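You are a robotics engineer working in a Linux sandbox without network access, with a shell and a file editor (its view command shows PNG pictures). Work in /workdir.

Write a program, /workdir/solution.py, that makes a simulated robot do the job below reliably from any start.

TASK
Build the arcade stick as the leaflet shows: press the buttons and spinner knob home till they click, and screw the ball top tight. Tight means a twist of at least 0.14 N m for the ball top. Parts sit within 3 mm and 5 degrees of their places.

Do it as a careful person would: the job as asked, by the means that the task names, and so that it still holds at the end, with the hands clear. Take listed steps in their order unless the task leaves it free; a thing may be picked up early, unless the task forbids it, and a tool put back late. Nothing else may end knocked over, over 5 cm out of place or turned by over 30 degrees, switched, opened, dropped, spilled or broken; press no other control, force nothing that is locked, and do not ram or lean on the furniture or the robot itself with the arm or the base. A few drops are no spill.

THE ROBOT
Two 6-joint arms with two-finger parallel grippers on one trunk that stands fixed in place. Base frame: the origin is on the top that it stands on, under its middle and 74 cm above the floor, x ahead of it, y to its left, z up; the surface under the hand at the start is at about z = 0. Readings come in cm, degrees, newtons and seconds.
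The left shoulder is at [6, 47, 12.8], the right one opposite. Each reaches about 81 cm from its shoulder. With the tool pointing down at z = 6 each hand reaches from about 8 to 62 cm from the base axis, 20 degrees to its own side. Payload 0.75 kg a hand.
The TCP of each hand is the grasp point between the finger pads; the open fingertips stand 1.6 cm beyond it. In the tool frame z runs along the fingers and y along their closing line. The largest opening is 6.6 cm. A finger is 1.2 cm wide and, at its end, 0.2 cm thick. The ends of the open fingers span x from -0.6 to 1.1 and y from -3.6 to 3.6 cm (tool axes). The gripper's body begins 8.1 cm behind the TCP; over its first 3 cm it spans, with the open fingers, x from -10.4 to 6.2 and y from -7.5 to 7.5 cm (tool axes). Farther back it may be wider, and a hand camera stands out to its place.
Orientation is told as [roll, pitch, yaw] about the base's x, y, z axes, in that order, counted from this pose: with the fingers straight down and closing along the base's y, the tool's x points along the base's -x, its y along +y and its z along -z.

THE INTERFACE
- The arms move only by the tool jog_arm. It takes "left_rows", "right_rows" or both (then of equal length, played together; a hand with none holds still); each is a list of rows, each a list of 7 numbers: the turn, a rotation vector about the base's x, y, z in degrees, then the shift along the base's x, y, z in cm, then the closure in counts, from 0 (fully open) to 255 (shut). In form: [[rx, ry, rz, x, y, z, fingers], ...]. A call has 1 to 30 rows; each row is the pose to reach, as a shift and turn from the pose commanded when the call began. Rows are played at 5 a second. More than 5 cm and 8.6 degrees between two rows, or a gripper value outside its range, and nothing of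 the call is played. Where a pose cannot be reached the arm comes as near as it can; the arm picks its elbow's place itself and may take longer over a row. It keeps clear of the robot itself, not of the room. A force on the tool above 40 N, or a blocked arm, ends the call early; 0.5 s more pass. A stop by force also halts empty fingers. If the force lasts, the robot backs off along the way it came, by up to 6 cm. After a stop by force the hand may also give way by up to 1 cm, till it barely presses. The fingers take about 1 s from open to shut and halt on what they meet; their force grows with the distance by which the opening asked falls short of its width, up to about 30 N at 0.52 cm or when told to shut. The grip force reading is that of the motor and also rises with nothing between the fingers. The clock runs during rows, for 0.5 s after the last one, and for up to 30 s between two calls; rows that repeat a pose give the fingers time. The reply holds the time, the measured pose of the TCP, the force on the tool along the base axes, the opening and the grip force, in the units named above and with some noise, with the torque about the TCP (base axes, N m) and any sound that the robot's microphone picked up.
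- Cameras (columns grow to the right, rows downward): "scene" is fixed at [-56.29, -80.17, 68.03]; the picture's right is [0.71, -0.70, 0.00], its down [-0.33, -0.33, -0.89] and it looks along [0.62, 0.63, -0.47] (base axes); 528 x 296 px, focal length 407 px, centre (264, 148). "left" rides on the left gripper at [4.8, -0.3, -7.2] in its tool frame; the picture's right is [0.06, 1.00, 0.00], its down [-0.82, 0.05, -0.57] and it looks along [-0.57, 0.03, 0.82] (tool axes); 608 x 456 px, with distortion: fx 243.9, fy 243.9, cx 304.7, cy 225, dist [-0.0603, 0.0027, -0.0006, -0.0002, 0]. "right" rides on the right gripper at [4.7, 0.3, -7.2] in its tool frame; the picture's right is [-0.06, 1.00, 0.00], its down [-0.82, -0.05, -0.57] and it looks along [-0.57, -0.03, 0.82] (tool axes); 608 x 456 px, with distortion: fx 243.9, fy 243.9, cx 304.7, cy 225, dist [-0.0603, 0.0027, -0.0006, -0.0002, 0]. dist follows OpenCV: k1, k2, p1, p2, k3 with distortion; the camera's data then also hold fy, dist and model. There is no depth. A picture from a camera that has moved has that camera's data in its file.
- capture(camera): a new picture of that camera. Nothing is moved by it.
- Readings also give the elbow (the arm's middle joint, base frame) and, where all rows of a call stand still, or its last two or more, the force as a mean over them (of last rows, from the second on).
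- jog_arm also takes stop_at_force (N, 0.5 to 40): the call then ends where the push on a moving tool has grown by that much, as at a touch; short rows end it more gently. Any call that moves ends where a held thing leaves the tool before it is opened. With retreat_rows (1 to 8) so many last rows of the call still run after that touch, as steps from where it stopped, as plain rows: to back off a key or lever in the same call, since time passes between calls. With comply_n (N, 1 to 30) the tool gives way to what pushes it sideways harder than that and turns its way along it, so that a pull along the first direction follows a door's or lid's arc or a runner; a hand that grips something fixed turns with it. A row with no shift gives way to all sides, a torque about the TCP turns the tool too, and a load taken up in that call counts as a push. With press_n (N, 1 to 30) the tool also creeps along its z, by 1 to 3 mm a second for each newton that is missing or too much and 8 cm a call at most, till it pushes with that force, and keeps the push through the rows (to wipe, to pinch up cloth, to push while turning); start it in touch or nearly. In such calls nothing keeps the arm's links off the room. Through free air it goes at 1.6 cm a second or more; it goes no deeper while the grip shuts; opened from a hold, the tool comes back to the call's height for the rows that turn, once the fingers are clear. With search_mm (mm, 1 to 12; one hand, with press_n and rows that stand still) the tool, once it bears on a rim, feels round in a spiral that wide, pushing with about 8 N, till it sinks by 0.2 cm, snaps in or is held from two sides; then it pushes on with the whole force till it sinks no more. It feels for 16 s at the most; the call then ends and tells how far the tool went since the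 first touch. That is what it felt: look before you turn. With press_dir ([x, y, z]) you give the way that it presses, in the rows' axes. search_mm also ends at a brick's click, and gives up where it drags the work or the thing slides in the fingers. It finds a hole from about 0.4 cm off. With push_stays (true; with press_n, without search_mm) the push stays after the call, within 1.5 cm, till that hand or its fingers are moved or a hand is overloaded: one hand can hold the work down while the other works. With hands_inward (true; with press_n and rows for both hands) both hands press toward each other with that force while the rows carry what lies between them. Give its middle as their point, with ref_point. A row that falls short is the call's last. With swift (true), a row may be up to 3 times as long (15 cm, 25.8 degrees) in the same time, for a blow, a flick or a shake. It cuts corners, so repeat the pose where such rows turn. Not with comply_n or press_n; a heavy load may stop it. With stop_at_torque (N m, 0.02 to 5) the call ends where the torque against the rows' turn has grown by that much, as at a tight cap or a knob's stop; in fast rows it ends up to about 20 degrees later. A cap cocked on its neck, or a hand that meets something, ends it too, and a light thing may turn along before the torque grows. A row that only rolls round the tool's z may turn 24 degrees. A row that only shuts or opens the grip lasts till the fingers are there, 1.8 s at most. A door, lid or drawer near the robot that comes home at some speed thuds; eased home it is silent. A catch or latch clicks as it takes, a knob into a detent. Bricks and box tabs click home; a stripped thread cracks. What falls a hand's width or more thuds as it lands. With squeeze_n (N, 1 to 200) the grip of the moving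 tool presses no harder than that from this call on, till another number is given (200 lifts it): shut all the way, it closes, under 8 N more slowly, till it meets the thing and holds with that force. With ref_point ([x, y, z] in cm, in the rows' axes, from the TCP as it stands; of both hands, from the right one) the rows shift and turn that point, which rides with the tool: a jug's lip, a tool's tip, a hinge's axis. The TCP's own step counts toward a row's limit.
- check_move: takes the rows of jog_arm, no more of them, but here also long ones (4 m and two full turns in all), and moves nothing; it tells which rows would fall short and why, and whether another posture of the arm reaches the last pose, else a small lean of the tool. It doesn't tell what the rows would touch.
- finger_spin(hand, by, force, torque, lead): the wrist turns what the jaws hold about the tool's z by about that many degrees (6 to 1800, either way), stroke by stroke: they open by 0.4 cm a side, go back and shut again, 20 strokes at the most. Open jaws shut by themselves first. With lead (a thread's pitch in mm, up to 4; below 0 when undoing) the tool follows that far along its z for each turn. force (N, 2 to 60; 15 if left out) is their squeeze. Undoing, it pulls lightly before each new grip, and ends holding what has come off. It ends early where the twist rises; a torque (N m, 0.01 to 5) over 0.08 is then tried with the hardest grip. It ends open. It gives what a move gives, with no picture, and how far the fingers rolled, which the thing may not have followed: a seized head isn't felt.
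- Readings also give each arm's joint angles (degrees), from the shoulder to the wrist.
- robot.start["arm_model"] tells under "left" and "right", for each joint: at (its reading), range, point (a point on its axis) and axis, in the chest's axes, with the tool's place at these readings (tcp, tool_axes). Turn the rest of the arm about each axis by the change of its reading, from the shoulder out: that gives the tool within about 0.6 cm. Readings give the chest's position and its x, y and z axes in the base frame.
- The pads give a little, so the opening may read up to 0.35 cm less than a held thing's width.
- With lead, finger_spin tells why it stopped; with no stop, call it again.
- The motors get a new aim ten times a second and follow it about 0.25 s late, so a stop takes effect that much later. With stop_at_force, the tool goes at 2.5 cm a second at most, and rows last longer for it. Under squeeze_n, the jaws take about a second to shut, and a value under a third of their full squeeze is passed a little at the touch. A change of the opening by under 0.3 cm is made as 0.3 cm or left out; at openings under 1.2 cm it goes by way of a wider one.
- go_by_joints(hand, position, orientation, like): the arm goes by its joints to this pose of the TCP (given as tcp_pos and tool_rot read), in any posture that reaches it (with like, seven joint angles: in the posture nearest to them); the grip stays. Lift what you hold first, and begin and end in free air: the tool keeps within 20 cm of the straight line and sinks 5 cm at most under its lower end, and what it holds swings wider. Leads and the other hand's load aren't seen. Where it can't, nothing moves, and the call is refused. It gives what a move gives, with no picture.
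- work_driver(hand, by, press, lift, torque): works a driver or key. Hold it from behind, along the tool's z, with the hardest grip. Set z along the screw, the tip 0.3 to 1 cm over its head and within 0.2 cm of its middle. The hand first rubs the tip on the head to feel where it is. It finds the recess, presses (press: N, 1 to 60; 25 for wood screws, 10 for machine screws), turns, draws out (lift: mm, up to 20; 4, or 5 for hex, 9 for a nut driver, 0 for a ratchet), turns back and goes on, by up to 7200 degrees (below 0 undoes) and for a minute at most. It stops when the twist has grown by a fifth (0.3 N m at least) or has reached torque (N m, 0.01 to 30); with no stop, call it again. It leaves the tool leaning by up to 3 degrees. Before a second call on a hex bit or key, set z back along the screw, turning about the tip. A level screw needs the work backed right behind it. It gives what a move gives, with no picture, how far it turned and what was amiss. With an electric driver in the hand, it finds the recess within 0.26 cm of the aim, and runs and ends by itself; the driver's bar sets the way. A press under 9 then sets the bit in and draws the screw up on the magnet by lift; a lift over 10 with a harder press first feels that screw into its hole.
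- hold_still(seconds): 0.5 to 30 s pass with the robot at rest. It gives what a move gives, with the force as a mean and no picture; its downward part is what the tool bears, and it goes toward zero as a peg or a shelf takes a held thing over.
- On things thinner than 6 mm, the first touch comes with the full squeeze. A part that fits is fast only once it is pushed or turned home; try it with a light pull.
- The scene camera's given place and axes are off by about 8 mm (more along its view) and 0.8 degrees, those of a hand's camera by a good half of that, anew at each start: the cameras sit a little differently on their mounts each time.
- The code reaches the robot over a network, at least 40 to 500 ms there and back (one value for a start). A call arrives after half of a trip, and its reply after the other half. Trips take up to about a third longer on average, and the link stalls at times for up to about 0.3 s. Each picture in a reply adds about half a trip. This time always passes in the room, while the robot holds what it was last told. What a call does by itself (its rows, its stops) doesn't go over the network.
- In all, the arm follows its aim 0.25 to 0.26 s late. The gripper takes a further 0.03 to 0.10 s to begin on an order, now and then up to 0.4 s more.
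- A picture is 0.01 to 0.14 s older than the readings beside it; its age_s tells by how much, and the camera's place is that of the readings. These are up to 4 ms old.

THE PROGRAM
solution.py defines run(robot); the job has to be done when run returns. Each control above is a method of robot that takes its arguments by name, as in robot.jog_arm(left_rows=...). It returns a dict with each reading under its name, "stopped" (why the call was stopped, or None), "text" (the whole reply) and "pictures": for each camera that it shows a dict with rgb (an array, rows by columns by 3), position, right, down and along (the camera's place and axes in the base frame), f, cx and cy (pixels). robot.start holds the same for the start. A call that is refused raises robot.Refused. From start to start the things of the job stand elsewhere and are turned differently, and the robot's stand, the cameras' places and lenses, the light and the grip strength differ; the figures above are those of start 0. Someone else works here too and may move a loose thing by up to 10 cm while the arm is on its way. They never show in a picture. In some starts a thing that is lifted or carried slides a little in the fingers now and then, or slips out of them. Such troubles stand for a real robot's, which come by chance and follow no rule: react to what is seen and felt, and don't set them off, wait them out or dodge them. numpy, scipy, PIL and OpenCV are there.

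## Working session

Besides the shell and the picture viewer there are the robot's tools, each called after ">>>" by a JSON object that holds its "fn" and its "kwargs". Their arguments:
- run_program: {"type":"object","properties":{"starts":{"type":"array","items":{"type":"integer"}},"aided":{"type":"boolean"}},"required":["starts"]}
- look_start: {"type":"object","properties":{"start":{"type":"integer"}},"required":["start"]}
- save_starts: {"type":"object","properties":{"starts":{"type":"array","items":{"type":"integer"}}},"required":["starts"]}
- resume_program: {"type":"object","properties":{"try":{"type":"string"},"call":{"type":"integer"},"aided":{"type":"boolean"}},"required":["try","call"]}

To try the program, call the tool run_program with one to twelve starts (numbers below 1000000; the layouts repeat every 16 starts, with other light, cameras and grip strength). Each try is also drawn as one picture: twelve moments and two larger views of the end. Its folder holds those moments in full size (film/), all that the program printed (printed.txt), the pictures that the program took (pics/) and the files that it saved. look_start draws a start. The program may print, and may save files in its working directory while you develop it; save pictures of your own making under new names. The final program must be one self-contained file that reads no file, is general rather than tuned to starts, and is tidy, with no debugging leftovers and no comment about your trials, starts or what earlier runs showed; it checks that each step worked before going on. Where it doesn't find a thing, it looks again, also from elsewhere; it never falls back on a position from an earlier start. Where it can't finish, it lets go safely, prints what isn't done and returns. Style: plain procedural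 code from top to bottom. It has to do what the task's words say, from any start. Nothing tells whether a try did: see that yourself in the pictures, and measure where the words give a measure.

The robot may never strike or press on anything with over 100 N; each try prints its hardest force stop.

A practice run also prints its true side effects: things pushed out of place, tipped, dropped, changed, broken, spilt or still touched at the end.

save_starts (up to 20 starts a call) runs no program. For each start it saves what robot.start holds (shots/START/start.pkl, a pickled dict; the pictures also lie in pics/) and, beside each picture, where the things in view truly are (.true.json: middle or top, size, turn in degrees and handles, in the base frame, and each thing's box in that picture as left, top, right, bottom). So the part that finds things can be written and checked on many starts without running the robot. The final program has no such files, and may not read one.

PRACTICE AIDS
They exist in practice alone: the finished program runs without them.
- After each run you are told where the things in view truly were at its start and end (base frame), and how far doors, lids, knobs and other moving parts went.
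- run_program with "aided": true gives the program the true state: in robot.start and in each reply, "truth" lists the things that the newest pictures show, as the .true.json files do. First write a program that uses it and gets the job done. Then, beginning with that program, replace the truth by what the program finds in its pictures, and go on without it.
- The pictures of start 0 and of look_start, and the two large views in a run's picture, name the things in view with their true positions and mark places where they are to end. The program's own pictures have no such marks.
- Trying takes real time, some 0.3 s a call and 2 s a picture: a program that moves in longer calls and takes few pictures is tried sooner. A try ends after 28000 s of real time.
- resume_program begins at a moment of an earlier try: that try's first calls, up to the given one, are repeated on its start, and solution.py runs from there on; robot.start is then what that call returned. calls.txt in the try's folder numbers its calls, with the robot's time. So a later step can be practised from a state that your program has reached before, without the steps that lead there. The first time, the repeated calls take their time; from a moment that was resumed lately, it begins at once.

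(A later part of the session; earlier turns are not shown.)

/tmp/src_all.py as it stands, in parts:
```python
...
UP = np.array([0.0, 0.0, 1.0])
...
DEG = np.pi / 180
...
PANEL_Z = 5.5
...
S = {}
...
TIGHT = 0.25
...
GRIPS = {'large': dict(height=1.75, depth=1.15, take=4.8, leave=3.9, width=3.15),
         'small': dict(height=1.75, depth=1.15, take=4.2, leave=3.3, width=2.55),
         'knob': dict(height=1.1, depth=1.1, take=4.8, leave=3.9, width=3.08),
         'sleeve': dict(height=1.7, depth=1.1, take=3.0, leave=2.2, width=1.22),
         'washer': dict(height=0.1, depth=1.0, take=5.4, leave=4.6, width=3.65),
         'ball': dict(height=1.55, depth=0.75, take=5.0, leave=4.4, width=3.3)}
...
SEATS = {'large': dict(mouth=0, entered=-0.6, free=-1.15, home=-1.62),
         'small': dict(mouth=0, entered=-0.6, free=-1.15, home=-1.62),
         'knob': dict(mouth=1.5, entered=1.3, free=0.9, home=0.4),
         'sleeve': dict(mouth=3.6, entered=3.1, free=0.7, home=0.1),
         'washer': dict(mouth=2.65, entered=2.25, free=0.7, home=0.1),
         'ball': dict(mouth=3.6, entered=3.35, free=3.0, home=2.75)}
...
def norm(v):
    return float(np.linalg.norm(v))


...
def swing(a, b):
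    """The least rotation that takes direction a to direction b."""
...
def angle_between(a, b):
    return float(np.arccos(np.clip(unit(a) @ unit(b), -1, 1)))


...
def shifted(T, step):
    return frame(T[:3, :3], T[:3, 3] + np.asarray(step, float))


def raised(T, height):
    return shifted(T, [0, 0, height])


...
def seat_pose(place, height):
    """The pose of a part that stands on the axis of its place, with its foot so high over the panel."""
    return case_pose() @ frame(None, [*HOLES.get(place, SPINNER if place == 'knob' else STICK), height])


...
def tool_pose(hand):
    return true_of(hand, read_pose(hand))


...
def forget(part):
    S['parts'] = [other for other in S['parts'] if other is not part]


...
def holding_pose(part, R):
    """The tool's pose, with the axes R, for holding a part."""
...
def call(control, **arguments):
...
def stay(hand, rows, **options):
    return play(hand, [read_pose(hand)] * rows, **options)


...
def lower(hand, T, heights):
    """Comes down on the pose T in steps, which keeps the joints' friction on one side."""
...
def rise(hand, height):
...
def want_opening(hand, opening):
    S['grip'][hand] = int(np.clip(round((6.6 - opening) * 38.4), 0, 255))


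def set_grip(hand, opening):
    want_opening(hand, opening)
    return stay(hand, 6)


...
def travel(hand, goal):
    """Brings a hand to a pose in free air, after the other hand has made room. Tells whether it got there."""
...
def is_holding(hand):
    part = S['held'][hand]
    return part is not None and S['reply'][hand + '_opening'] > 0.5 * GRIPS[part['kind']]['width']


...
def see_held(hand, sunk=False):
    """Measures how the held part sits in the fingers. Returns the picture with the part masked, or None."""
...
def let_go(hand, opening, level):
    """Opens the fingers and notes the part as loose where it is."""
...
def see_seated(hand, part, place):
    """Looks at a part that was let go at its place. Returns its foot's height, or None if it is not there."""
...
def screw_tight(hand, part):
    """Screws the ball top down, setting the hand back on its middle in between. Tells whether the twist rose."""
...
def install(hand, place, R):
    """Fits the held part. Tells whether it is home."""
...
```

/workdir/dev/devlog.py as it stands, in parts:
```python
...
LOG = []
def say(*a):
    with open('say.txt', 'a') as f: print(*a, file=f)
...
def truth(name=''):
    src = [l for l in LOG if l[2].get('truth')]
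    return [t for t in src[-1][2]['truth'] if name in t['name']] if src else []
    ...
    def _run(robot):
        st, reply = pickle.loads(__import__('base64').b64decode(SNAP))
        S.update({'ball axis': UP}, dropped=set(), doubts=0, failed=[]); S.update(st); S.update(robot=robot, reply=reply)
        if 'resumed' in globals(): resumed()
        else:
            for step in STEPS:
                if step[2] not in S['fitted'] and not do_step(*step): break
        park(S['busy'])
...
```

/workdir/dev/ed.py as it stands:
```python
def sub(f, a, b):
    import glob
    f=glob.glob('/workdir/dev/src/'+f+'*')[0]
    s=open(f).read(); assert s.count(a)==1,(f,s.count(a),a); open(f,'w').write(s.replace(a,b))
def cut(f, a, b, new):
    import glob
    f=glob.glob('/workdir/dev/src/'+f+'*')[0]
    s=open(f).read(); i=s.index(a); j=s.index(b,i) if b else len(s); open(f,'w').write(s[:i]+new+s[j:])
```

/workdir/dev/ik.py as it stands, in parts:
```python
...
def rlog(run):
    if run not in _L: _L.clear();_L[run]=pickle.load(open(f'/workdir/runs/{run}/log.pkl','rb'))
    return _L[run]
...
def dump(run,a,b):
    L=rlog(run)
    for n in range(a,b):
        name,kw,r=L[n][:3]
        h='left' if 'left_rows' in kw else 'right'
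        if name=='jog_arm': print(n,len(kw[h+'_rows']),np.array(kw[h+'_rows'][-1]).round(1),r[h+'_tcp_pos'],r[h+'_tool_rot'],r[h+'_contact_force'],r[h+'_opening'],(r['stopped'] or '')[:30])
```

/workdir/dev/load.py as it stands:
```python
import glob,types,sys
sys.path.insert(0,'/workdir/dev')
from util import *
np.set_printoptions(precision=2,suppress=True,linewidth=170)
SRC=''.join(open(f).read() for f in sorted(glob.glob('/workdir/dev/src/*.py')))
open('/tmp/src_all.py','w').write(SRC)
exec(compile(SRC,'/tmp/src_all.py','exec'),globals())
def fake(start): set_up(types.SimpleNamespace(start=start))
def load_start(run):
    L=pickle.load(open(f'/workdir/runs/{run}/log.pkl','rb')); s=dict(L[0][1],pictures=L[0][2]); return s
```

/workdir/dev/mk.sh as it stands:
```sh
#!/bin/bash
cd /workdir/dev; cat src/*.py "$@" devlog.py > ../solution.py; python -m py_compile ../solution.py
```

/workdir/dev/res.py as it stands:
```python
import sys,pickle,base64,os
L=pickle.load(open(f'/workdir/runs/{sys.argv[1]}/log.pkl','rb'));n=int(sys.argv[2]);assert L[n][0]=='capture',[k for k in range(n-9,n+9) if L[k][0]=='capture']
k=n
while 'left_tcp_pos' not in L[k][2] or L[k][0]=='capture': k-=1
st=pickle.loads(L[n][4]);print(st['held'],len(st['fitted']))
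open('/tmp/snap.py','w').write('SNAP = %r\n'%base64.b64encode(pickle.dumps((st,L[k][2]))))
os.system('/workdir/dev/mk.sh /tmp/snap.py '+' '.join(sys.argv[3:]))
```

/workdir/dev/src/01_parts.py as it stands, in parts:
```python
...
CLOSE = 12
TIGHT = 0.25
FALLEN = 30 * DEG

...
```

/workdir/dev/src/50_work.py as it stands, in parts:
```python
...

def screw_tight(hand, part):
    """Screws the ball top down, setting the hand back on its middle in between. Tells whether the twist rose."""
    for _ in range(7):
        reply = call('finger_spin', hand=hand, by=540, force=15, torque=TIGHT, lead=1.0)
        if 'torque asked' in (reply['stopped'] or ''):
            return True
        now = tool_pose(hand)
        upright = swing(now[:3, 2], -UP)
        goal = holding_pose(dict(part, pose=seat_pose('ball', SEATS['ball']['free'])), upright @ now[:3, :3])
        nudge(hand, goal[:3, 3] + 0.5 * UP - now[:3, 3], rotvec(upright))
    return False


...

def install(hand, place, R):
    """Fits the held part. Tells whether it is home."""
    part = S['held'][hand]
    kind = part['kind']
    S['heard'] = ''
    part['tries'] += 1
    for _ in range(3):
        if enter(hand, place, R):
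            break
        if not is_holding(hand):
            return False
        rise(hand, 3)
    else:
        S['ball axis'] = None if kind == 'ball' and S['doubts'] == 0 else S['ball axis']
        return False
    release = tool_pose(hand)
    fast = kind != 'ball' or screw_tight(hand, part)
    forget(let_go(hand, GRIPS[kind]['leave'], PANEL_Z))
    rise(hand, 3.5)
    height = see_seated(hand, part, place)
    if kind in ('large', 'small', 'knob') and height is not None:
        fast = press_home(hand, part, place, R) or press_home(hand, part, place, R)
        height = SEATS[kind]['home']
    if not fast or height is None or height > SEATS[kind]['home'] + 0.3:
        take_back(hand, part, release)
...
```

View /workdir/runs/022_start4/film.png

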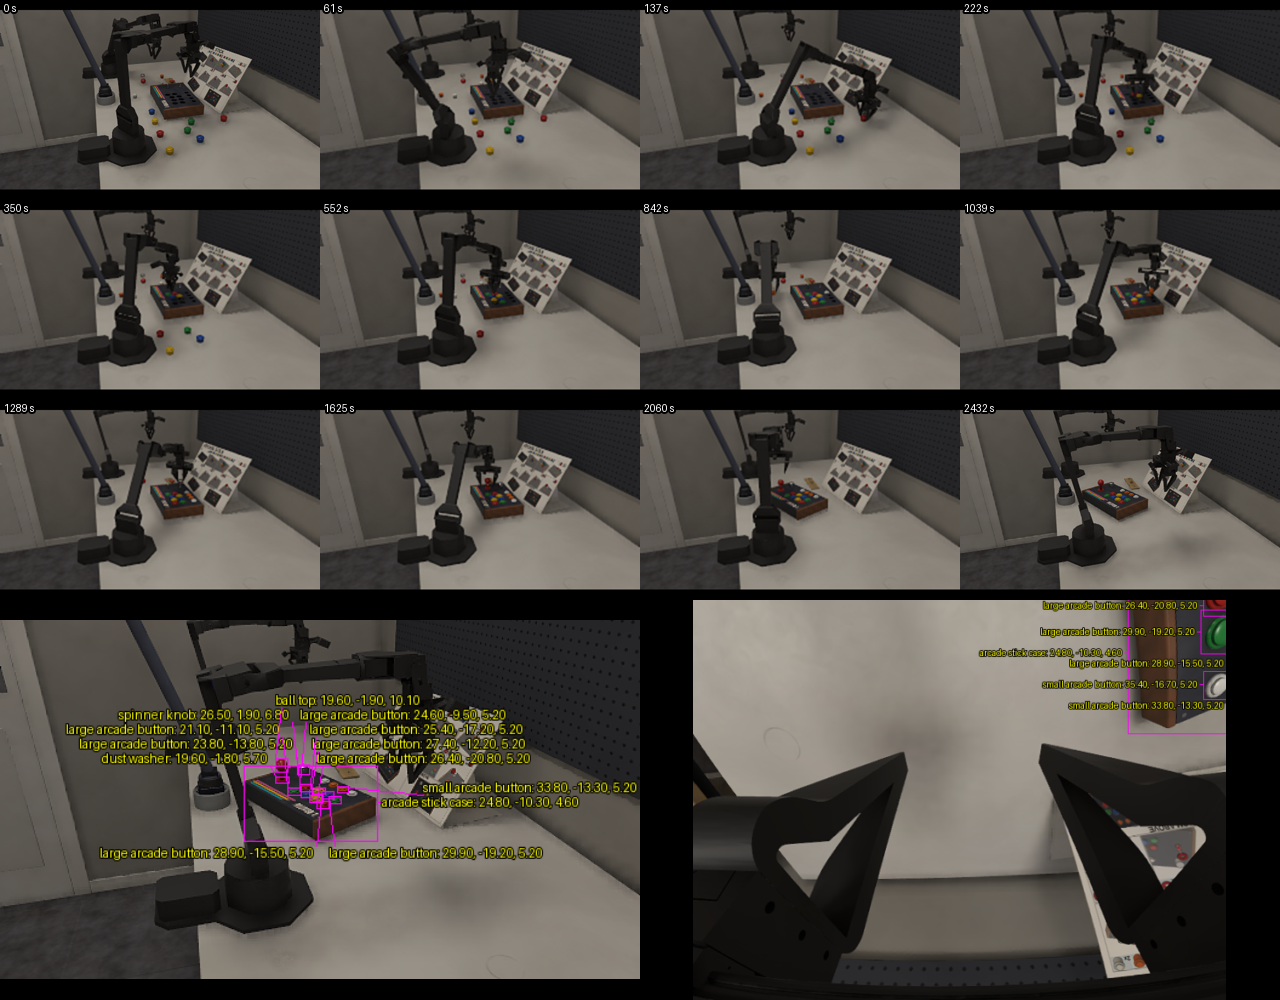

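```bash
cd /workdir/dev; ./sy 022_start4 750 820 260; python -c "
from ik import *
dump('022_start4',770,812)
L=rlog('022_start4')
for n in range(770,800):
    if L[n][0]=='finger_spin': print(n,L[n][2]['right_tcp_pos'],L[n][2]['right_tool_rot'],L[n][2]['right_contact_force'],L[n][2]['right_opening'])
"
```

```text
753 choose (ball, red, ball) red ball [18. 2.1 1.6] L0 up1.00 m0.87 s6 v1.0
753 plan_carry (right, tilt, 0, 0, side, 0.0, roll, 4, 4, None) 1.5
756 see_hole [0. 0. 1.] 0.8
764 pick_up OK 3.31 red ball [18. 2.2 1.6] L0 up1.00 m0.87 s17 v1.0 (ball , [17.7, 2.0, 5.2], 2)
766 see_held ok [0.9 0.9] [0.25 0.01 0.74] lean 1.5 (dust , [34.8, -3.5, 5.7], 0)
769 see_held ok [0.88 0.89] [0.27 0. 0.71] lean 0.2 (dust , [34.8, -3.5, 5.7], 0)
 773 {press_n: 4, search_mm: 3} went: [-0.08, -0.11, -0.44] stop: it sank and bears again, or is held from two sides; the commanded pose is now the measured one
774 see_held ok [0.92 0.89] [0.28 0.01 0.66] lean 1.1 (dust , [34.8, -3.4, 5.7], 0)
774 enter OK [3.12 0.09 1.13]
 775 finger_spin {hand: right, by: 540, force: 15, torque: 0.25, lead: 1.0} fingers rolled: 540.0 strokes: 5
 777 finger_spin {hand: right, by: 540, force: 15, torque: 0.25, lead: 1.0} fingers rolled: 351.0 strokes: 6
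 779 finger_spin {hand: right, by: 540, force: 15, torque: 0.25, lead: 1.0} fingers rolled: 42.0 strokes: 3 stopped: the arm has no room for the strokes
 781 finger_spin {hand: right, by: 540, force: 15, torque: 0.25, lead: 1.0} fingers rolled: 1.0 strokes: 1 stopped: the grip shut on nothing
 783 finger_spin {hand: right, by: 540, force: 15, torque: 0.25, lead: 1.0} fingers rolled: 0.0 strokes: 0 stopped: the jaws are shut, and hold nothing
 785 finger_spin {hand: right, by: 540, force: 15, torque: 0.25, lead: 1.0} fingers rolled: 0.0 strokes: 0 stopped: the jaws are shut, and hold nothing
 787 finger_spin {hand: right, by: 540, force: 15, torque: 0.25, lead: 1.0} fingers rolled: 0.0 strokes: 0 stopped: the jaws are shut, and hold nothing
791 see_seated OK [0.04 0.01 1. ] (dust , [35.3, -3.0, 5.7], 0)
 797 finger_spin {hand: right, by: -1800, force: 15, lead: -1.0} fingers rolled: -363.0 strokes: 4
 801 {} stops so far: 1 stop: the arm was blocked; the commanded pose is now the measured one
801 travel FAIL right [18.06 -3.73 5.71] [27.24 -1.97 10.69]
 802 {} stops so far: 1
 803 {} stops so far: 1
804 see_held ok [0.37 0.49] [0.79 0.04 0.48] lean 4.4 (ball , [19.6, -2.0, 10.1], 0)
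 805 {} stops so far: 2, the hardest at 49 N stop: the force on the tool passed its limit at 49 N (the readings are from after the stop); the commanded pose is now the measured one
 806 {} stops so far: 2, the hardest at 49 N
 807 {} stops so far: 2, the hardest at 49 N
 808 {} stops so far: 2, the hardest at 49 N
808 choose (ball, red, ball) red ball [20. -1.2 1.6] L0 up1.00 m0.87 s6 v1.0
808 plan_carry (right, tilt, 0, 0, side, 0.0, roll, 17, 34, None) 2.0
 809 {} stops so far: 2, the hardest at 49 N
 811 {} stops so far: 2, the hardest at 49 N
 813 {} stops so far: 2, the hardest at 49 N
 815 {} stops so far: 2, the hardest at 49 N
 817 {} stops so far: 2, the hardest at 49 N
818 look_near (right, array([20. , -1.19, 1.65]), red)
818 pick_up FAIL 6.59 None (shaft, [19.6, -1.8, 6.9], 0)
818 choose (ball, red, ball) red ball [26. -9.1 1.6] L0 up1.00 m0.49 s9 v0.1
818 plan_carry None inf
 819 {} stops so far: 2, the hardest at 49 N
 820 {} stops so far: 2, the hardest at 49 N
770 1 [  0.    0.    0.   -0.   -0.   -0.5 253. ] [34.82, -3.61, 11.73] [0.1, 1.2, 58.5] [0.9, 1.5, 1.6] 3.31 
771 1 [  0.    0.    0.    0.1   0.1  -0.1 253. ] [34.84, -3.58, 11.55] [0.1, 1.3, 58.5] [-2.7, -4.3, -0.9] 3.31 
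772 1 [  0.    0.    0.    0.    0.1  -0.1 253. ] [34.84, -3.57, 11.51] [0.1, 1.4, 58.5] [-1.8, -2.9, -0.1] 3.31 
773 3 [  0.   0.   0.   0.   0.   0. 253.] [34.88, -3.52, 10.81] [0.0, 2.2, 58.3] [1.1, 2.3, 6.4] 3.31 stopped in row 3 (right hand):
776 6 [  1.8  -0.4  -0.    0.4   0.4   3.3 253. ] [35.11, -4.28, 9.62] [-0.1, 3.5, 59.3] [-3.6, -9.3, -18.3] 2.66 
778 7 [  0.1  -0.3   0.   -0.5  -0.3   3.9 253. ] [34.55, -4.51, 8.55] [-2.7, -3.7, -90.6] [-1.0, -3.6, -17.0] 2.34 
780 7 [  0.2  -0.3  -0.    0.2   0.5   3.8 253. ] [34.99, -5.08, 9.58] [-0.8, -3.7, -115.1] [-4.3, -10.2, -18.9] 2.52 
782 8 [  1.6   0.2   0.   -1.9   2.4   2.9 253. ] [36.75, -5.83, 10.97] [-1.3, -2.0, -73.9] [-0.8, -10.9, -2.6] 0.0 
784 5 [  1.3   0.2   0.   -2.    1.8   0.3 253. ] [36.74, -5.8, 11.0] [-1.0, -1.9, -75.7] [4.8, -13.4, -1.5] 0.0 
786 5 [  0.8   0.6  -0.   -2.    1.8   0.3 253. ] [36.71, -5.17, 11.98] [0.1, -0.6, -77.8] [6.1, -15.4, -2.4] 0.0 
788 4 [ -0.9   0.8   0.   -1.7   1.   -1.3 253. ] [36.54, -4.83, 12.59] [0.4, 0.4, -77.7] [7.7, -14.3, 12.4] 0.0 
789 6 [ 0.  0.  0.  0.  0.  0. 84.] [34.38, -3.16, 12.19] [0.1, 0.7, -75.2] [6.6, -1.8, 5.9] 4.54 
790 7 [ 0.  0.  0.  0.  0.  4. 84.] [31.24, -1.45, 15.38] [-1.9, 0.7, -71.6] [-2.9, -5.3, -2.4] 4.43 
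792 25 [  2.6   1.6 129.8   3.6  -2.1  -1.   84. ] [34.67, -3.55, 14.27] [0.8, 4.4, 58.0] [-3.4, -3.9, -1.7] 4.43 
793 3 [ 1.5 -1.8  0.4  0.2  0.  -1.4 84. ] [35.06, -3.53, 11.71] [0.3, 3.6, 58.7] [3.5, 7.1, 1.1] 4.43 
794 1 [ 1.1 -0.9 -0.4 -0.2  0.  -0.1 84. ] [35.08, -3.67, 11.68] [-0.1, 2.0, 58.2] [3.5, 5.3, 0.8] 4.43 
795 1 [ 0.   0.   0.  -0.2  0.1 -0.4 84. ] [34.87, -3.51, 11.4] [-0.1, 1.8, 58.2] [3.2, 4.7, 1.3] 4.43 
796 1 [ 0.   0.   0.   0.  -0.  -0.5 84. ] [34.86, -3.52, 10.95] [-0.1, 1.7, 58.1] [3.4, 5.1, 0.7] 4.43 
798 6 [  0.   0.   0.   0.   0.   0. 253.] [34.67, -3.41, 8.83] [1.2, 0.1, -153.8] [2.0, 3.7, 2.5] 2.77 
799 6 [  0.    0.    0.    0.    0.    3.5 253. ] [34.7, -4.16, 10.61] [2.3, -2.1, -154.2] [-4.3, -8.9, -18.7] 2.77 
800 3 [  0.    0.    0.    0.    0.    1.7 253. ] [35.0, -4.26, 12.21] [2.5, -2.1, -154.5] [-3.9, -9.8, -20.4] 2.81 
801 29 [  -0.1   -4.9 -126.9  -17.     0.4   -6.5  253. ] [27.17, -2.08, 10.76] [10.0, 3.4, 156.3] [-4.1, -2.5, -13.2] 2.88 stopped in row 13 (right hand)
802 30 [  7.1  -8.3 -77.1  -9.1   2.3  -5.  253. ] [20.16, -0.91, 7.45] [-3.0, 2.8, 77.0] [0.0, -12.2, 7.1] 2.48 
803 3 [  0.   0.   0.   0.   0.   0. 253.] [20.16, -0.9, 7.44] [-3.0, 3.0, 77.0] [-2.0, -17.3, 8.2] 2.48 
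805 7 [  2.5   2.6   1.5  -2.    1.6  -3.3 253. ] [20.15, -0.5, 7.27] [-2.0, 1.9, 77.6] [0.0, 1.5, 3.4] 2.45 stopped in row 5 (right hand):
806 6 [ 0.  0.  0.  0.  0.  0. 61.] [20.21, -0.46, 7.34] [-2.1, 1.6, 77.6] [0.5, -0.5, -0.5] 5.04 
807 8 [ 0.   0.   0.   0.   0.   4.5 61. ] [20.19, -0.51, 10.68] [-2.1, 3.2, 77.4] [-0.6, 0.9, -1.7] 5.04 
808 2 [ 0.   0.   0.   0.   0.   1.2 61. ] [20.19, -0.44, 11.73] [-2.1, 3.2, 77.4] [0.2, 0.6, -1.3] 5.04 
809 10 [ 2.6  2.1 11.1 -0.2 -0.6 -4.4 61. ] [19.98, -0.95, 8.48] [0.4, -0.5, 88.6] [1.1, 2.3, 0.5] 5.04 
811 14 [ -1.5  -0.1 -17.   -1.8  -6.1  11.6   0. ] [18.21, -6.98, 19.62] [-0.4, 1.9, 71.6] [1.5, -0.2, -2.4] 6.59 
775 [34.47, -3.85, 8.02] [-0.4, 2.7, 60.0] [-1.2, -2.1, -1.0] 6.52
777 [35.19, -3.7, 7.36] [-0.9, -0.8, -90.4] [-0.4, 0.5, -0.4] 6.59
779 [34.38, -4.41, 7.53] [-0.5, -1.2, -113.4] [0.4, 2.7, 1.4] 2.56
781 [36.71, -6.37, 8.41] [-1.2, -2.0, -71.6] [0.5, 0.4, 0.2] 0.0
783 [36.77, -5.78, 11.0] [-1.0, -1.8, -73.9] [3.8, -5.2, -1.4] 0.0
785 [36.74, -5.79, 11.0] [-0.4, -1.4, -75.4] [5.3, -9.1, -4.5] 0.0
787 [36.48, -4.94, 12.58] [0.2, 0.2, -75.9] [4.9, -9.4, 5.8] 0.0
797 [34.64, -3.46, 8.83] [1.3, -0.1, -153.8] [-0.1, -2.2, -0.2] 6.59
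```

```bash
cd /workdir/dev; python -c "
from ik import *
for run in ('022_start1','022_start14','022_start10','019_start0'):
  L=rlog(run);print(run)
  for n in range(len(L)):
    if L[n][0]=='finger_spin' or L[n-1][0]=='finger_spin':
        k=n if L[n][0]=='finger_spin' else n-1
        h=L[k][1]['hand'];r=L[n][2]
        if L[n][0]=='capture': continue
        if L[k-1][0]=='capture' and k==n: print('  before',L[k-2][2][h+'_tcp_pos'],L[k-2][2][h+'_tool_rot'])
        print(n,L[n][0],r['time_s'],r[h+'_tcp_pos'],r[h+'_tool_rot'],r[h+'_contact_force'],r[h+'_moment'],r[h+'_opening'],r[h+'_joint angles'][-1],[l for l in r['text'].split('\n') if l.startswith(('fingers','stop','strokes','heard'))])
"; tail -3 ../runs/022_start1/printed.txt; ls ../runs/022_start1
```

```text
022_start1
  before [34.42, 1.63, 10.79] [2.3, 1.1, -29.9]
694 finger_spin 1480.5 [34.28, 1.77, 10.43] [-2.3, -1.3, 153.0] [-1.0, 3.6, -0.6] [-0.09, -0.09, -0.01] 5.03 -148.6 ['fingers rolled: 466.0', 'strokes: 8']
695 jog_arm 1482.1 [34.12, 1.83, 10.59] [-2.6, -2.1, 153.0] [0.8, -0.7, -4.4] [-0.2, -0.12, 0.05] 3.33 -148.6 []
696 finger_spin 1546.3 [34.05, 1.87, 10.77] [-2.9, -2.0, 155.1] [0.9, -2.9, 0.2] [0.03, 0.04, -0.01] 5.15 -146.4 ['fingers rolled: 413.0', 'strokes: 7']
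697 jog_arm 1547.2 [34.05, 1.87, 10.77] [-3.0, -2.0, 155.1] [1.2, -1.8, 0.3] [-0.14, -0.06, 0.0] 3.33 -146.4 []
698 finger_spin 1611.9 [34.19, 1.9, 9.19] [-3.9, 1.6, -157.8] [-0.8, 3.2, -0.2] [-0.02, -0.09, 0.01] 5.15 -98.9 ['fingers rolled: 540.0', 'strokes: 6']
699 jog_arm 1613.4 [33.84, 1.89, 9.43] [-5.0, 0.9, -157.8] [-0.7, 3.0, -16.1] [-0.03, -0.2, -0.01] 2.92 -98.9 []
700 finger_spin 1705.3 [33.82, 2.21, 7.18] [2.8, -1.4, 32.3] [2.0, -2.3, -0.7] [0.05, 0.08, 0.01] 6.58 91.1 ['fingers rolled: 85.0', 'strokes: 4']
701 jog_arm 1707.4 [33.8, 2.02, 9.64] [5.0, -1.4, 32.0] [-3.8, 2.4, -19.5] [0.51, 0.11, 0.01] 2.58 90.8 []
702 finger_spin 1728.1 [34.46, 2.86, 7.63] [4.5, 1.1, -5.3] [0.3, -0.7, 1.2] [0.1, 0.03, 0.04] 6.08 52.7 ['fingers rolled: 0.0', 'strokes: 2', 'stopped: the twist at the wrist rose to the torque asked for']
703 jog_arm 1730.2 [34.44, 2.83, 7.55] [4.4, 1.0, -5.3] [2.2, -3.2, 0.6] [0.06, 0.05, -0.02] 4.47 52.7 []
022_start14
  before [33.86, 27.83, 10.96] [3.7, 4.7, -31.0]
706 finger_spin 1464.7 [33.81, 27.85, 10.85] [3.8, 4.2, -29.4] [0.3, 0.1, -0.3] [0.06, 0.06, -0.01] 5.11 8.1 ['fingers rolled: 540.0', 'strokes: 5']
707 jog_arm 1466.1 [33.8, 27.86, 10.83] [3.5, 4.3, -29.3] [3.1, 0.1, -1.2] [0.06, -0.1, -0.06] 3.28 7.9 []
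708 finger_spin 1507.4 [33.64, 27.92, 10.32] [3.3, 3.4, -28.0] [-0.5, -0.3, -0.6] [0.02, 0.0, 0.01] 5.11 9.2 ['fingers rolled: 540.0', 'strokes: 5']
709 jog_arm 1508.5 [33.35, 27.98, 10.47] [3.1, 4.7, -28.1] [-1.8, -1.0, -10.5] [0.18, -0.13, -0.01] 3.2 9.0 []
710 finger_spin 1545.2 [33.36, 28.08, 9.69] [1.7, 3.7, -42.9] [0.8, 0.1, -0.5] [0.02, -0.02, 0.0] 4.9 -6.1 ['fingers rolled: 361.0', 'strokes: 5', 'stopped: the twist at the wrist rose to the torque asked for']
711 jog_arm 1547.1 [33.36, 28.08, 9.69] [1.8, 3.7, -42.6] [1.1, -0.1, 0.3] [-0.02, 0.02, 0.01] 4.43 -5.7 []
022_start10
  before [27.6, -7.64, 11.47] [4.1, -1.1, 57.5]
936 finger_spin 1795.2 [27.47, -7.87, 11.16] [3.9, -0.1, 59.3] [1.1, 1.1, 0.7] [-0.02, 0.01, -0.03] 5.09 -1.0 ['fingers rolled: 540.0', 'strokes: 5']
937 jog_arm 1796.3 [27.42, -7.87, 11.17] [3.8, -0.1, 59.4] [-1.1, -0.2, -7.0] [0.2, -0.11, -0.01] 3.25 -1.0 []
938 finger_spin 1851.4 [27.47, -7.71, 9.38] [3.5, -0.5, 53.3] [0.0, -0.4, -0.3] [-0.05, -0.02, 0.04] 6.58 5.3 ['fingers rolled: 540.0', 'strokes: 5']
939 jog_arm 1852.8 [27.07, -7.81, 10.17] [3.5, 1.8, 53.8] [-2.9, -2.7, -16.6] [-0.04, -0.2, 0.0] 2.91 5.2 []
940 finger_spin 1892.4 [27.29, -7.99, 8.86] [2.9, -1.7, 77.0] [-0.2, -0.3, -0.5] [0.06, -0.03, -0.01] 4.54 -18.4 ['fingers rolled: 381.0', 'strokes: 5', 'stopped: the twist at the wrist rose to the torque asked for']
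941 jog_arm 1894.2 [27.29, -7.98, 8.86] [2.9, -1.7, 77.0] [-0.8, -0.7, -1.2] [0.03, 0.0, -0.03] 4.54 -18.4 []
019_start0
  before [28.83, 11.43, 10.46] [-1.0, 2.1, -29.3]
123 finger_spin 1475.5 [28.19, 11.95, 9.18] [0.3, -3.2, 152.7] [-0.8, 1.1, -1.4] [-0.09, -0.02, -0.02] 4.83 -151.2 ['fingers rolled: 720.0', 'strokes: 5']
124 finger_spin 1527.3 [28.21, 11.86, 8.05] [0.3, -3.0, 154.2] [0.2, -0.8, -0.2] [0.06, 0.0, -0.02] 4.41 -149.7 ['fingers rolled: 720.0', 'strokes: 5']
125 finger_spin 1549.6 [28.11, 11.73, 7.88] [-1.9, 2.2, -52.3] [-0.4, -0.5, 0.0] [0.01, -0.03, -0.03] 4.1 3.8 ['fingers rolled: 7.0', 'strokes: 2', 'stopped: the twist at the wrist rose to the torque asked for']
126 jog_arm 1551.5 [28.14, 11.75, 7.88] [-1.8, 2.2, -51.9] [0.0, 0.8, -0.5] [-0.05, -0.04, -0.02] 4.41 4.2 []
calls.txt
film
film.png
log.pkl
pics
printed.txt
say.txt
solution.py
```

```bash
cd /workdir/dev; ./sy 022_start10 590 945 200 | grep -v 'see_held ok' | cut -c1-170; ./sy 022_start1 338 402 200
```

```text
594 pick_up OK 3.65 red washer [42. 41.7 1.9] L2 up1.00 m1.00 s17 v1.0 (dust , [42.2, 41.6, 4.6], 1)
 603 {press_n: 4, search_mm: 3} went: [0.06, 0.04, -1.7] stop: it sank and bears again, or is held from two sides; the commanded pose is now the measured one
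604 enter OK [0.81 0.12 2.77]
607 see_seated OK [-0.01 0.05 0.93] (dust , [27.7, -7.8, 5.7], 0)
607 do_step ===== OK (washer, red, washer)
607 choose (ball, red, ball) red ball [31.8 33.1 1.6] L0 up1.00 m0.91 s18 v1.0
607 plan_turn (left, tilt, -35, 35, side, 0.0, roll, 20, 11, array([44. , 14. , 0. , 0.14])) 2.2
610 see_hole [ 0.51 -0.04 -0.86] 0.29
617 pick_up OK 3.23 red ball [31.9 33.1 1.7] L0 up-0.86 m0.94 s16 v1.0 (large, [23.4, 11.8, 5.2], 0)
627 choose (ball, red, ball) red ball [44. 14. 1.6] L0 up0.19 m0.94 s6 v1.0
627 plan_turn (left, tilt, -7, 49, side, 0.0, roll, 12, -89, array([44. , 24. , 0. , 0.03])) 14.3
629 see_hole [ 0.86 -0.48 0.19] 0.82
637 pick_up OK 3.22 red ball [44.2 14.8 1.8] L0 up0.19 m0.92 s16 v1.0 (large, [27.5, 1.6, 5.2], 0)
647 choose (ball, red, ball) red ball [43.9 24.1 1.6] L0 up1.00 m0.92 s6 v1.0
647 plan_carry (left, tilt, 14, 14, side, 0.0, roll, 1, -6, array([21.2 , -4.95, 5.5 , 1.26])) 3.9
649 see_hole [0. 0. 1.] 0.84
657 pick_up OK 3.28 red ball [44.1 23.7 1.6] L0 up1.00 m0.88 s17 v1.0 (large, [23.4, 11.8, 5.2], 0)
667 choose (ball, red, ball) red ball [21.2 -5.1 7.1] L5.5 up1.00 m0.88 s6 v1.0
667 plan_carry (right, tilt, 0, 0, side, 0.0, roll, 20, -31, None) 0.4
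670 see_hole [0. 0. 1.] 0.86
678 pick_up OK 3.3 red ball [21.2 -5.1 7.1] L5.5 up1.00 m0.93 s18 v1.0 (small, [17.3, -1.7, 5.2], 0)
 687 {press_n: 4, search_mm: 3} went: [0.84, -0.34, -0.16]
688 enter FAIL [3.43 0.86 0.52]
 699 {press_n: 4, search_mm: 3} went: [1.18, -0.98, -0.63] stop: it sank and bears again, or is held from two sides; the commanded pose is now the measured one
700 enter FAIL [2.99 1.53 0.86]
 711 {press_n: 4, search_mm: 3} went: [-1.43, 0.37, -0.77] stop: it sank and bears again, or is held from two sides; the commanded pose is now the measured one
712 enter FAIL [3.03 1.43 0.28]
723 choose (ball, red, ball) red ball [ 28. -22. 1.6] L0 up1.00 m0.93 s6 v1.0
723 plan_turn (right, tilt, -14, 49, side, 0.0, roll, 8, 117, array([ 38. , -26. , 0. , 0.03])) 15.4
725 see_hole None 0.81
732 pick_up OK 3.23 red ball [ 28. -22. 1.7] L0 up0.00 m0.94 s16 v1.0 (ball , [28.0, -22.4, 4.2], 36)
743 choose (ball, red, ball) red ball [ 38.1 -26. 1.7] L0 up0.75 m0.94 s6 v1.0
743 plan_turn (right, tilt, -42, 42, side, 0.0, roll, 24, 100, array([ 46. , -32. , 0. , 0.03])) 5.5
746 see_hole None 0.81
746 see_hole None 0.81
754 pick_up OK 3.1 red ball [ 39.2 -25.6 1.7] L0 up0.00 m0.92 s16 v1.0 (ball , [38.9, -26.0, 3.9], 79)
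756 see_held FAIL [0.37 0.39] [ 0.28 -0. 0.63] lean 4.0 (ball , [45.9, -30.4, 6.5], 116)
764 choose (ball, red, ball) red ball [ 45.9 -31.9 1.6] L0 up1.00 m0.92 s6 v1.0
764 plan_turn (right, tilt, 14, -42, side, 0.0, roll, -143, -7, array([ 34. , -26. , 0. , 0.04])) 21.2
767 see_hole None 0.74
767 pick_up FAIL 4.99 None (ball , [45.9, -29.4, 1.7], 126)
767 choose (ball, red, ball) red ball [ 45.6 -29.2 1.6] L0 up1.00 m0.88 s17 v0.5
767 plan_turn (right, tilt, -7, 49, side, 0.0, roll, 33, 111, array([ 46. , -40. , 0. , 0.03])) 21.7
770 see_hole [ 0.81 -0.21 -0.55] 0.32
770 pick_up FAIL 4.99 None (ball , [45.9, -29.4, 1.7], 126)
770 choose (ball, red, ball) red ball [ 45.6 -29.4 1.6] L0 up1.00 m0.94 s18 v1.0
770 plan_turn (right, tilt, 21, -35, side, 0.0, roll, 141, -7, array([ 46. , -42. , 0. , 0.04])) 3.2
772 see_hole [ 0.81 -0.21 -0.55] 0.76
780 pick_up OK 3.33 red ball [ 45.7 -29.3 1.7] L0 up-0.55 m0.87 s19 v1.0 (ball , [45.5, -29.5, 5.1], 128)
791 choose (ball, red, ball) red ball [ 46. -42. 1.7] L0 up0.32 m0.87 s6 v1.0
791 plan_turn (right, tilt, 28, -35, side, 0.0, roll, -8, 11, array([ 38. , -36. , 0. , 0.03])) 3.6
795 look_near (right, array([ 45.96, -42.05, 1.78]), red)
795 pick_up FAIL 6.59 None (ball , [44.0, -42.9, 1.7], 151)
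795 choose (ball, red, ball) red ball [ 43.7 -42.9 1.6] L0 up1.00 m0.92 s9 v0.5
795 plan_turn (right, tilt, 28, -35, side, 0.0, roll, -7, 11, array([ 38. , -36. , 0. , 0.03])) 1.5
797 see_hole [-0.95 0.01 0.32] 0.54
805 pick_up OK 3.34 red ball [ 43.7 -42.8 1.8] L0 up0.32 m0.92 s19 v1.0 (ball , [43.5, -43.1, 5.1], 150)
815 choose (ball, red, ball) red ball [ 37.9 -36.1 1.6] L0 up1.00 m0.92 s6 v1.0
815 plan_carry (right, tilt, 0, 0, side, 0.0, roll, 1, -61, None) 0.5
817 see_hole [0. 0. 1.] 0.82
825 pick_up OK 3.25 red ball [ 38.1 -35.8 1.6] L0 up1.00 m0.93 s17 v1.0 (ball , [37.7, -36.0, 5.3], 78)
 834 {press_n: 4, search_mm: 3} went: [-1.37, 1.33, -1.03] stop: it sank and bears again, or is held from two sides; the commanded pose is now the measured one
835 enter FAIL [2.66 1.87 2.06]
 846 {press_n: 4, search_mm: 3} went: [-0.33, 0.78, -0.19]
847 enter FAIL [3.42 0.91 0.33]
 858 {press_n: 4, search_mm: 3} went: [-0.43, 0.77, -0.16]
859 enter FAIL [3.53 0.92 0.6 ]
871 choose (ball, red, ball) red ball [ 33.9 -20. 1.6] L0 up1.00 m0.93 s6 v1.0
871 plan_turn (right, tilt, 14, -42, side, 0.0, roll, -109, 14, array([ 38. , -38. , 0. , 0.06])) 21.8
873 see_hole None 0.83
881 pick_up OK 3.31 red ball [ 34.2 -20.3 1.7] L0 up0.00 m0.91 s16 v1.0 (ball , [34.5, -20.6, 5.1], 78)
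891 choose (ball, red, ball) red ball [ 38. -38. 1.7] L0 up0.82 m0.91 s6 v1.0
891 plan_turn (right, tilt, 49, -35, side, 0.0, roll, -82, -4, array([ 34. , -28. , 0. , 0.03])) 5.5
894 see_hole [ 0.91 -0.34 -0.26] 0.33
894 pick_up FAIL 5.01 None (ball , [37.4, -39.7, 1.7], 102)
894 choose (ball, red, ball) red ball [ 37.1 -39.5 1.6] L0 up1.00 m0.91 s19 v1.0
894 plan_turn (right, tilt, -42, 49, side, 0.0, roll, -33, 106, array([ 48. , -36. , 0. , 0.03])) 6.5
896 see_hole [ 0.91 -0.34 -0.26] 0.79
904 pick_up OK 3.22 red ball [ 36.9 -39.6 1.7] L0 up-0.26 m0.90 s17 v1.0 (ball , [37.2, -39.7, 5.2], 103)
914 choose (ball, red, ball) red ball [ 47.9 -36. 1.6] L0 up1.00 m0.90 s6 v1.0
914 plan_carry (right, tilt, 0, 0, side, 0.0, roll, -5, -1, None) 0.6
917 see_hole [0. 0. 1.] 0.79
925 pick_up OK 3.33 red ball [ 48.2 -36.3 1.6] L0 up1.00 m0.90 s16 v1.0 (ball , [48.1, -36.6, 5.0], 2)
 934 {press_n: 4, search_mm: 3} went: [-0.03, -0.06, 0.01]
935 enter OK [2.98 0.09 0.36]
 936 finger_spin {hand: right, by: 540, force: 15, torque: 0.25, lead: 1.0} fingers rolled: 540.0 strokes: 5
 938 finger_spin {hand: right, by: 540, force: 15, torque: 0.25, lead: 1.0} fingers rolled: 540.0 strokes: 5
 940 finger_spin {hand: right, by: 540, force: 15, torque: 0.25, lead: 1.0} fingers rolled: 381.0 strokes: 5 stopped: the twist at the wrist rose to the torque asked for
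944 see_seated OK [-0.1 0.03 0.96] (shaft, [27.5, -8.0, 6.9], 0)
944 do_step ===== OK (ball, red, ball)
340 pick_up OK 2.55 white small [18.6 -5.6 1.2] L0 up1.00 m0.98 s16 v1.0 (small, [17.9, -5.8, 4.7], 1)
342 see_held ok [0.8 0.8] [ 0.18 -0.01 1.06] lean 1.5 (small, [41.9, -6.8, 11.1], 3)
345 see_held ok [0.76 0.79] [ 0.19 -0.02 1.07] lean 0.2 (small, [41.7, -7.1, 7.8], 1)
 349 {press_n: 4, search_mm: 3} went: [-0.04, -0.1, 0.02]
350 see_held ok [0.65 0.86] [ 0.1 -0.01 1.36] lean 11.7 (small, [41.8, -7.2, 5.7], 0)
350 enter FAIL [-1.31 0.49 11.65]
354 see_held ok [0.62 0.74] [ 0.09 -0.02 1.33] lean 1.4 (small, [42.1, -7.2, 11.3], 2)
357 see_held ok [0.67 0.77] [ 0.08 -0.02 1.4 ] lean 0.7 (small, [41.3, -7.9, 7.9], 0)
 361 {press_n: 4, search_mm: 3} went: [0.2, 0.06, -1.25] stop: it sank and bears again, or is held from two sides; the commanded pose is now the measured one
362 see_held ok [0.64 0.89] [0.02 0. 1.44] lean 19.2 (small, [41.6, -7.9, 5.6], 1)
362 enter FAIL [-1.41 0.81 19.16]
364 travel FAIL right [42.39 -7.99 11.58] [ 39.79 -10.73 13.43]
364 enter FAIL 0
372 see_held ok [0.73 0.72] [ 0.03 -0.03 1.4 ] lean 1.5 (small, [39.2, -33.9, 6.5], 13)
379 choose (small, white, (back, 0)) white small [16. 2.5 1.2] L0 up1.00 m0.72 s6 v1.0
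379 plan_carry (right, tilt, 7, 7, side, 0.0, roll, 1, -27, None) 0.5
390 pick_up OK 2.55 white small [16. 2.4 1.3] L0 up1.00 m0.77 s16 v1.0 (small, [15.2, 2.3, 4.8], 2)
392 see_held ok [0.82 0.82] [ 0.03 -0.01 1.03] lean 1.9 (small, [41.5, -7.5, 11.5], 2)
395 see_held ok [0.75 0.73] [ 0.05 -0.01 0.99] lean 0.2 (small, [41.6, -7.9, 7.7], 0)
 399 {press_n: 4, search_mm: 3} went: [-0.03, -0.06, 0.02]
400 see_held ok [0.61 0.83] [-0.09 -0.02 1.41] lean 13.9 (small, [41.6, -7.9, 5.7], 1)
400 enter FAIL [-1.27 0.62 13.93]
```

```bash
cd /workdir/dev; python - <<'EOF'
from ed import *
cut('50','def screw_tight','def install','''def spin_ball(hand, part, way):
    """Screws the ball top on or off, stroke by stroke, setting the open hand back on its middle in between.

    Returns the degrees it took until the ball was tight or off, or None if it never was.
    """
    for turned in range(0, 2400, STROKE):
        reply = call('finger_spin', hand=hand, by=way * STROKE, force=15, torque=TIGHT, lead=way * PITCH)
        why = reply['stopped'] or ''
        if 'torque asked' in why or (way < 0 and not why and reply[hand + '_opening'] < 3.5):
            return turned
        if 'nothing' in why:
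            return None
        want_opening(hand, GRIPS['ball']['leave'])
        now = tool_pose(hand)
        goal = holding_pose(dict(part, pose=seat_pose('ball', SEATS['ball']['free'])), swing(now[:3, 2], -UP) @ now[:3, :3])
        goal = shifted(goal, 0.2 * goal[:3, 0])
        if norm(goal[:3, 3] - now[:3, 3]) > 0.3 or angle_between(now[:3, 2], -UP) > 2.5 * DEG:
            stay(hand, 3)
            rise(hand, goal[2, 3] + 1.2 - now[2, 3])
            lower(hand, goal, (0.8, 0.4, 0.15))
    return None


def take_back(hand, part, T):
    """Takes a part that did not go home out of its seat again. T is where the tool let it go."""
    want_opening(hand, GRIPS[part['kind']]['leave'])
    if travel(hand, raised(T, 3.5)) and lower(hand, T, (2, 1, 0.4, 0)):
        if part['kind'] != 'ball' or spin_ball(hand, part, -1) is not None:
            set_grip(hand, 0)
    S['held'][hand] = part
    rise(hand, 3)


''')
sub('50',"fast = kind != 'ball' or screw_tight(hand, part)","fast = kind != 'ball' or (spin_ball(hand, part, 1) or 0) > 720")
sub('01',"TIGHT = 0.25\n","TIGHT, PITCH, STROKE = 0.25, 1.0, 120\n")
EOF
cat > x12.py <<'EOF'
def resumed():
    h='right';part=S['held'][h];see_held(h,True)
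    c=call
    def cc(name,**k):
        r=c(name,**k)
        if name=='finger_spin': say('   ',len(LOG)-1,r['time_s'],tool_pose(h)[:3,3]-seat_pose('ball',0)[:3,3],round(angle_between(tool_pose(h)[:3,2],-UP)/DEG,1),r[h+'_joint angles'][-1],r[h+'_opening'],r[h+'_contact_force'])
        return r
    globals()['call']=cc
    release=tool_pose(h)
    say('on',spin_ball(h,part,1));forget(let_go(h,4.4,PANEL_Z));rise(h,3.5);see_seated(h,part,'ball');S['robot'].capture(camera='scene');say(truth('ball'),truth('case'))
    take_back(h,part,release);say('holding',is_holding(h));see_held(h);S['robot'].capture(camera='scene');say(truth('ball'),truth('case'))
    say(install(h,'ball',release[:3,:3]));S['robot'].capture(camera='scene');say(truth('ball'),truth('case'))
EOF
sed -i "s/S.update(st); S.update(robot=robot, reply=reply)/S.update(st); S.update(robot=robot, reply=reply); [p.setdefault('tries', 0) for p in S['parts'] + [x for x in S['held'].values() if x]]/" devlog.py
python res.py 022_start4 774 x12.py | cut -c1-100; sed -n '773,777p' ../runs/022_start4/calls.txt | cut -c1-120
```

```text
{'left': None, 'right': {'kind': 'ball', 'colour': 'red', 'level': 0, 'pose': array([[ 1.00000000e+0
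         1.79927086e+01],
       [ 0.00000000e+00,  1.00000000e+00,  0.00000000e+00,
         2.16932720e+00],
       [ 0.00000000e+00,  0.00000000e+00,  1.00000000e+00,
        -1.90207251e-04],
       [ 0.00000000e+00,  0.00000000e+00,  0.00000000e+00,
         1.00000000e+00]]), 'time': 1522.6, 'scale': 16.501048447636638, 'match': np.float64(0.87347
         2.67044537e-01],
       [-9.84590930e-01,  1.74861869e-01, -2.00667550e-03,
         7.05885707e-03],
       [ 1.68173138e-03, -2.00644751e-03, -9.99996573e-01,
         2.26071714e+00],
       [ 0.00000000e+00,  0.00000000e+00,  0.00000000e+00,
         1.00000000e+00]]), 'guess': array([[-1.75456151e-01, -9.84485364e-01, -1.92537071e-03,
         2.81131168e-01],
       [-9.84483658e-01,  1.75460456e-01, -2.35704772e-03,
         3.65342397e-03],
       [ 2.65830541e-03,  1.48193748e-03, -9.99995369e-01,
         2.13378790e+00],
       [ 0.00000000e+00,  0.00000000e+00,  0.00000000e+00,
         1.00000000e+00]])}} 15
773 1558.0 s jog_arm
774 1558.2 s capture
775 1624.5 s finger_spin
776 1626.5 s jog_arm
777 1686.2 s finger_spin
```

>>> {"fn": "resume_program", "kwargs": {"try": "022_start4", "call": 774, "aided": true}}

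```text
start 4: the program ran to its end; ended at 2307 s after 95 calls; force stops 0; side effects: none; picture: runs/023_start4/film.png
truly, at the start (base frame, cm): arcade stick case middle [35.7, -13.3, 4.6], turned -91.0 degrees; shaft sleeve middle [37.5, 6.6, 1.3], turned -177.0 degrees; dust washer middle [43.2, 15.3, 2.1], turned -92.0 degrees; large arcade button middle [20.1, -41.7, 1.2], turned -161.0 degrees; large arcade button middle [32.3, -42.3, 1.2], turned 78.0 degrees; large arcade button middle [20.5, -30.8, 1.2], turned 26.0 degrees; large arcade button middle [21.3, -20.9, 1.2], turned -110.0 degrees; large arcade button middle [35.1, -49.8, 1.2], turned 29.0 degrees; large arcade button middle [20.6, -54.1, 1.2], turned -85.0 degrees; large arcade button middle [36.6, -35.9, 1.2], turned 106.0 degrees; large arcade button middle [52.5, -37.1, 1.2], turned -162.0 degrees; small arcade button middle [36.2, 15.3, 1.2], turned -16.0 degrees; small arcade button middle [39.9, 28.4, 1.2], turned -70.0 degrees; small arcade button middle [16.3, 0.4, 1.2], turned -137.0 degrees; spinner knob middle [27.6, 34.8, 0.9], turned 162.0 degrees; ball top middle [25.5, 22.2, 1.6], turned -17.0 degrees
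truly, at the end (base frame, cm): arcade stick case middle [35.6, -13.4, 4.6], turned -90.0 degrees; shaft sleeve middle [34.5, -3.6, 6.9], turned 118.0 degrees; dust washer middle [34.6, -3.5, 5.7], turned -99.0 degrees; large arcade button middle [32.7, -23.6, 5.2], turned -140.0 degrees; large arcade button middle [36.6, -23.6, 5.2], turned 119.0 degrees; large arcade button middle [37.2, -16.2, 5.2], turned 56.0 degrees; large arcade button middle [33.3, -16.2, 5.2], turned 30.0 degrees; large arcade button middle [37.2, -19.9, 5.2], turned 98.0 degrees; large arcade button middle [33.3, -19.9, 5.2], turned -5.0 degrees; large arcade button middle [31.9, -12.6, 5.2], turned 134.0 degrees; large arcade button middle [35.8, -12.6, 5.2], turned -120.0 degrees; small arcade button middle [42.6, -23.7, 5.2], turned 172.0 degrees; small arcade button middle [42.6, -20.0, 5.2], turned -101.0 degrees; small arcade button middle [42.6, -16.3, 5.2], turned -153.0 degrees; small arcade button middle [42.6, -12.7, 5.2], turned -176.0 degrees; spinner knob middle [42.3, -3.1, 6.8], turned 88.0 degrees
```

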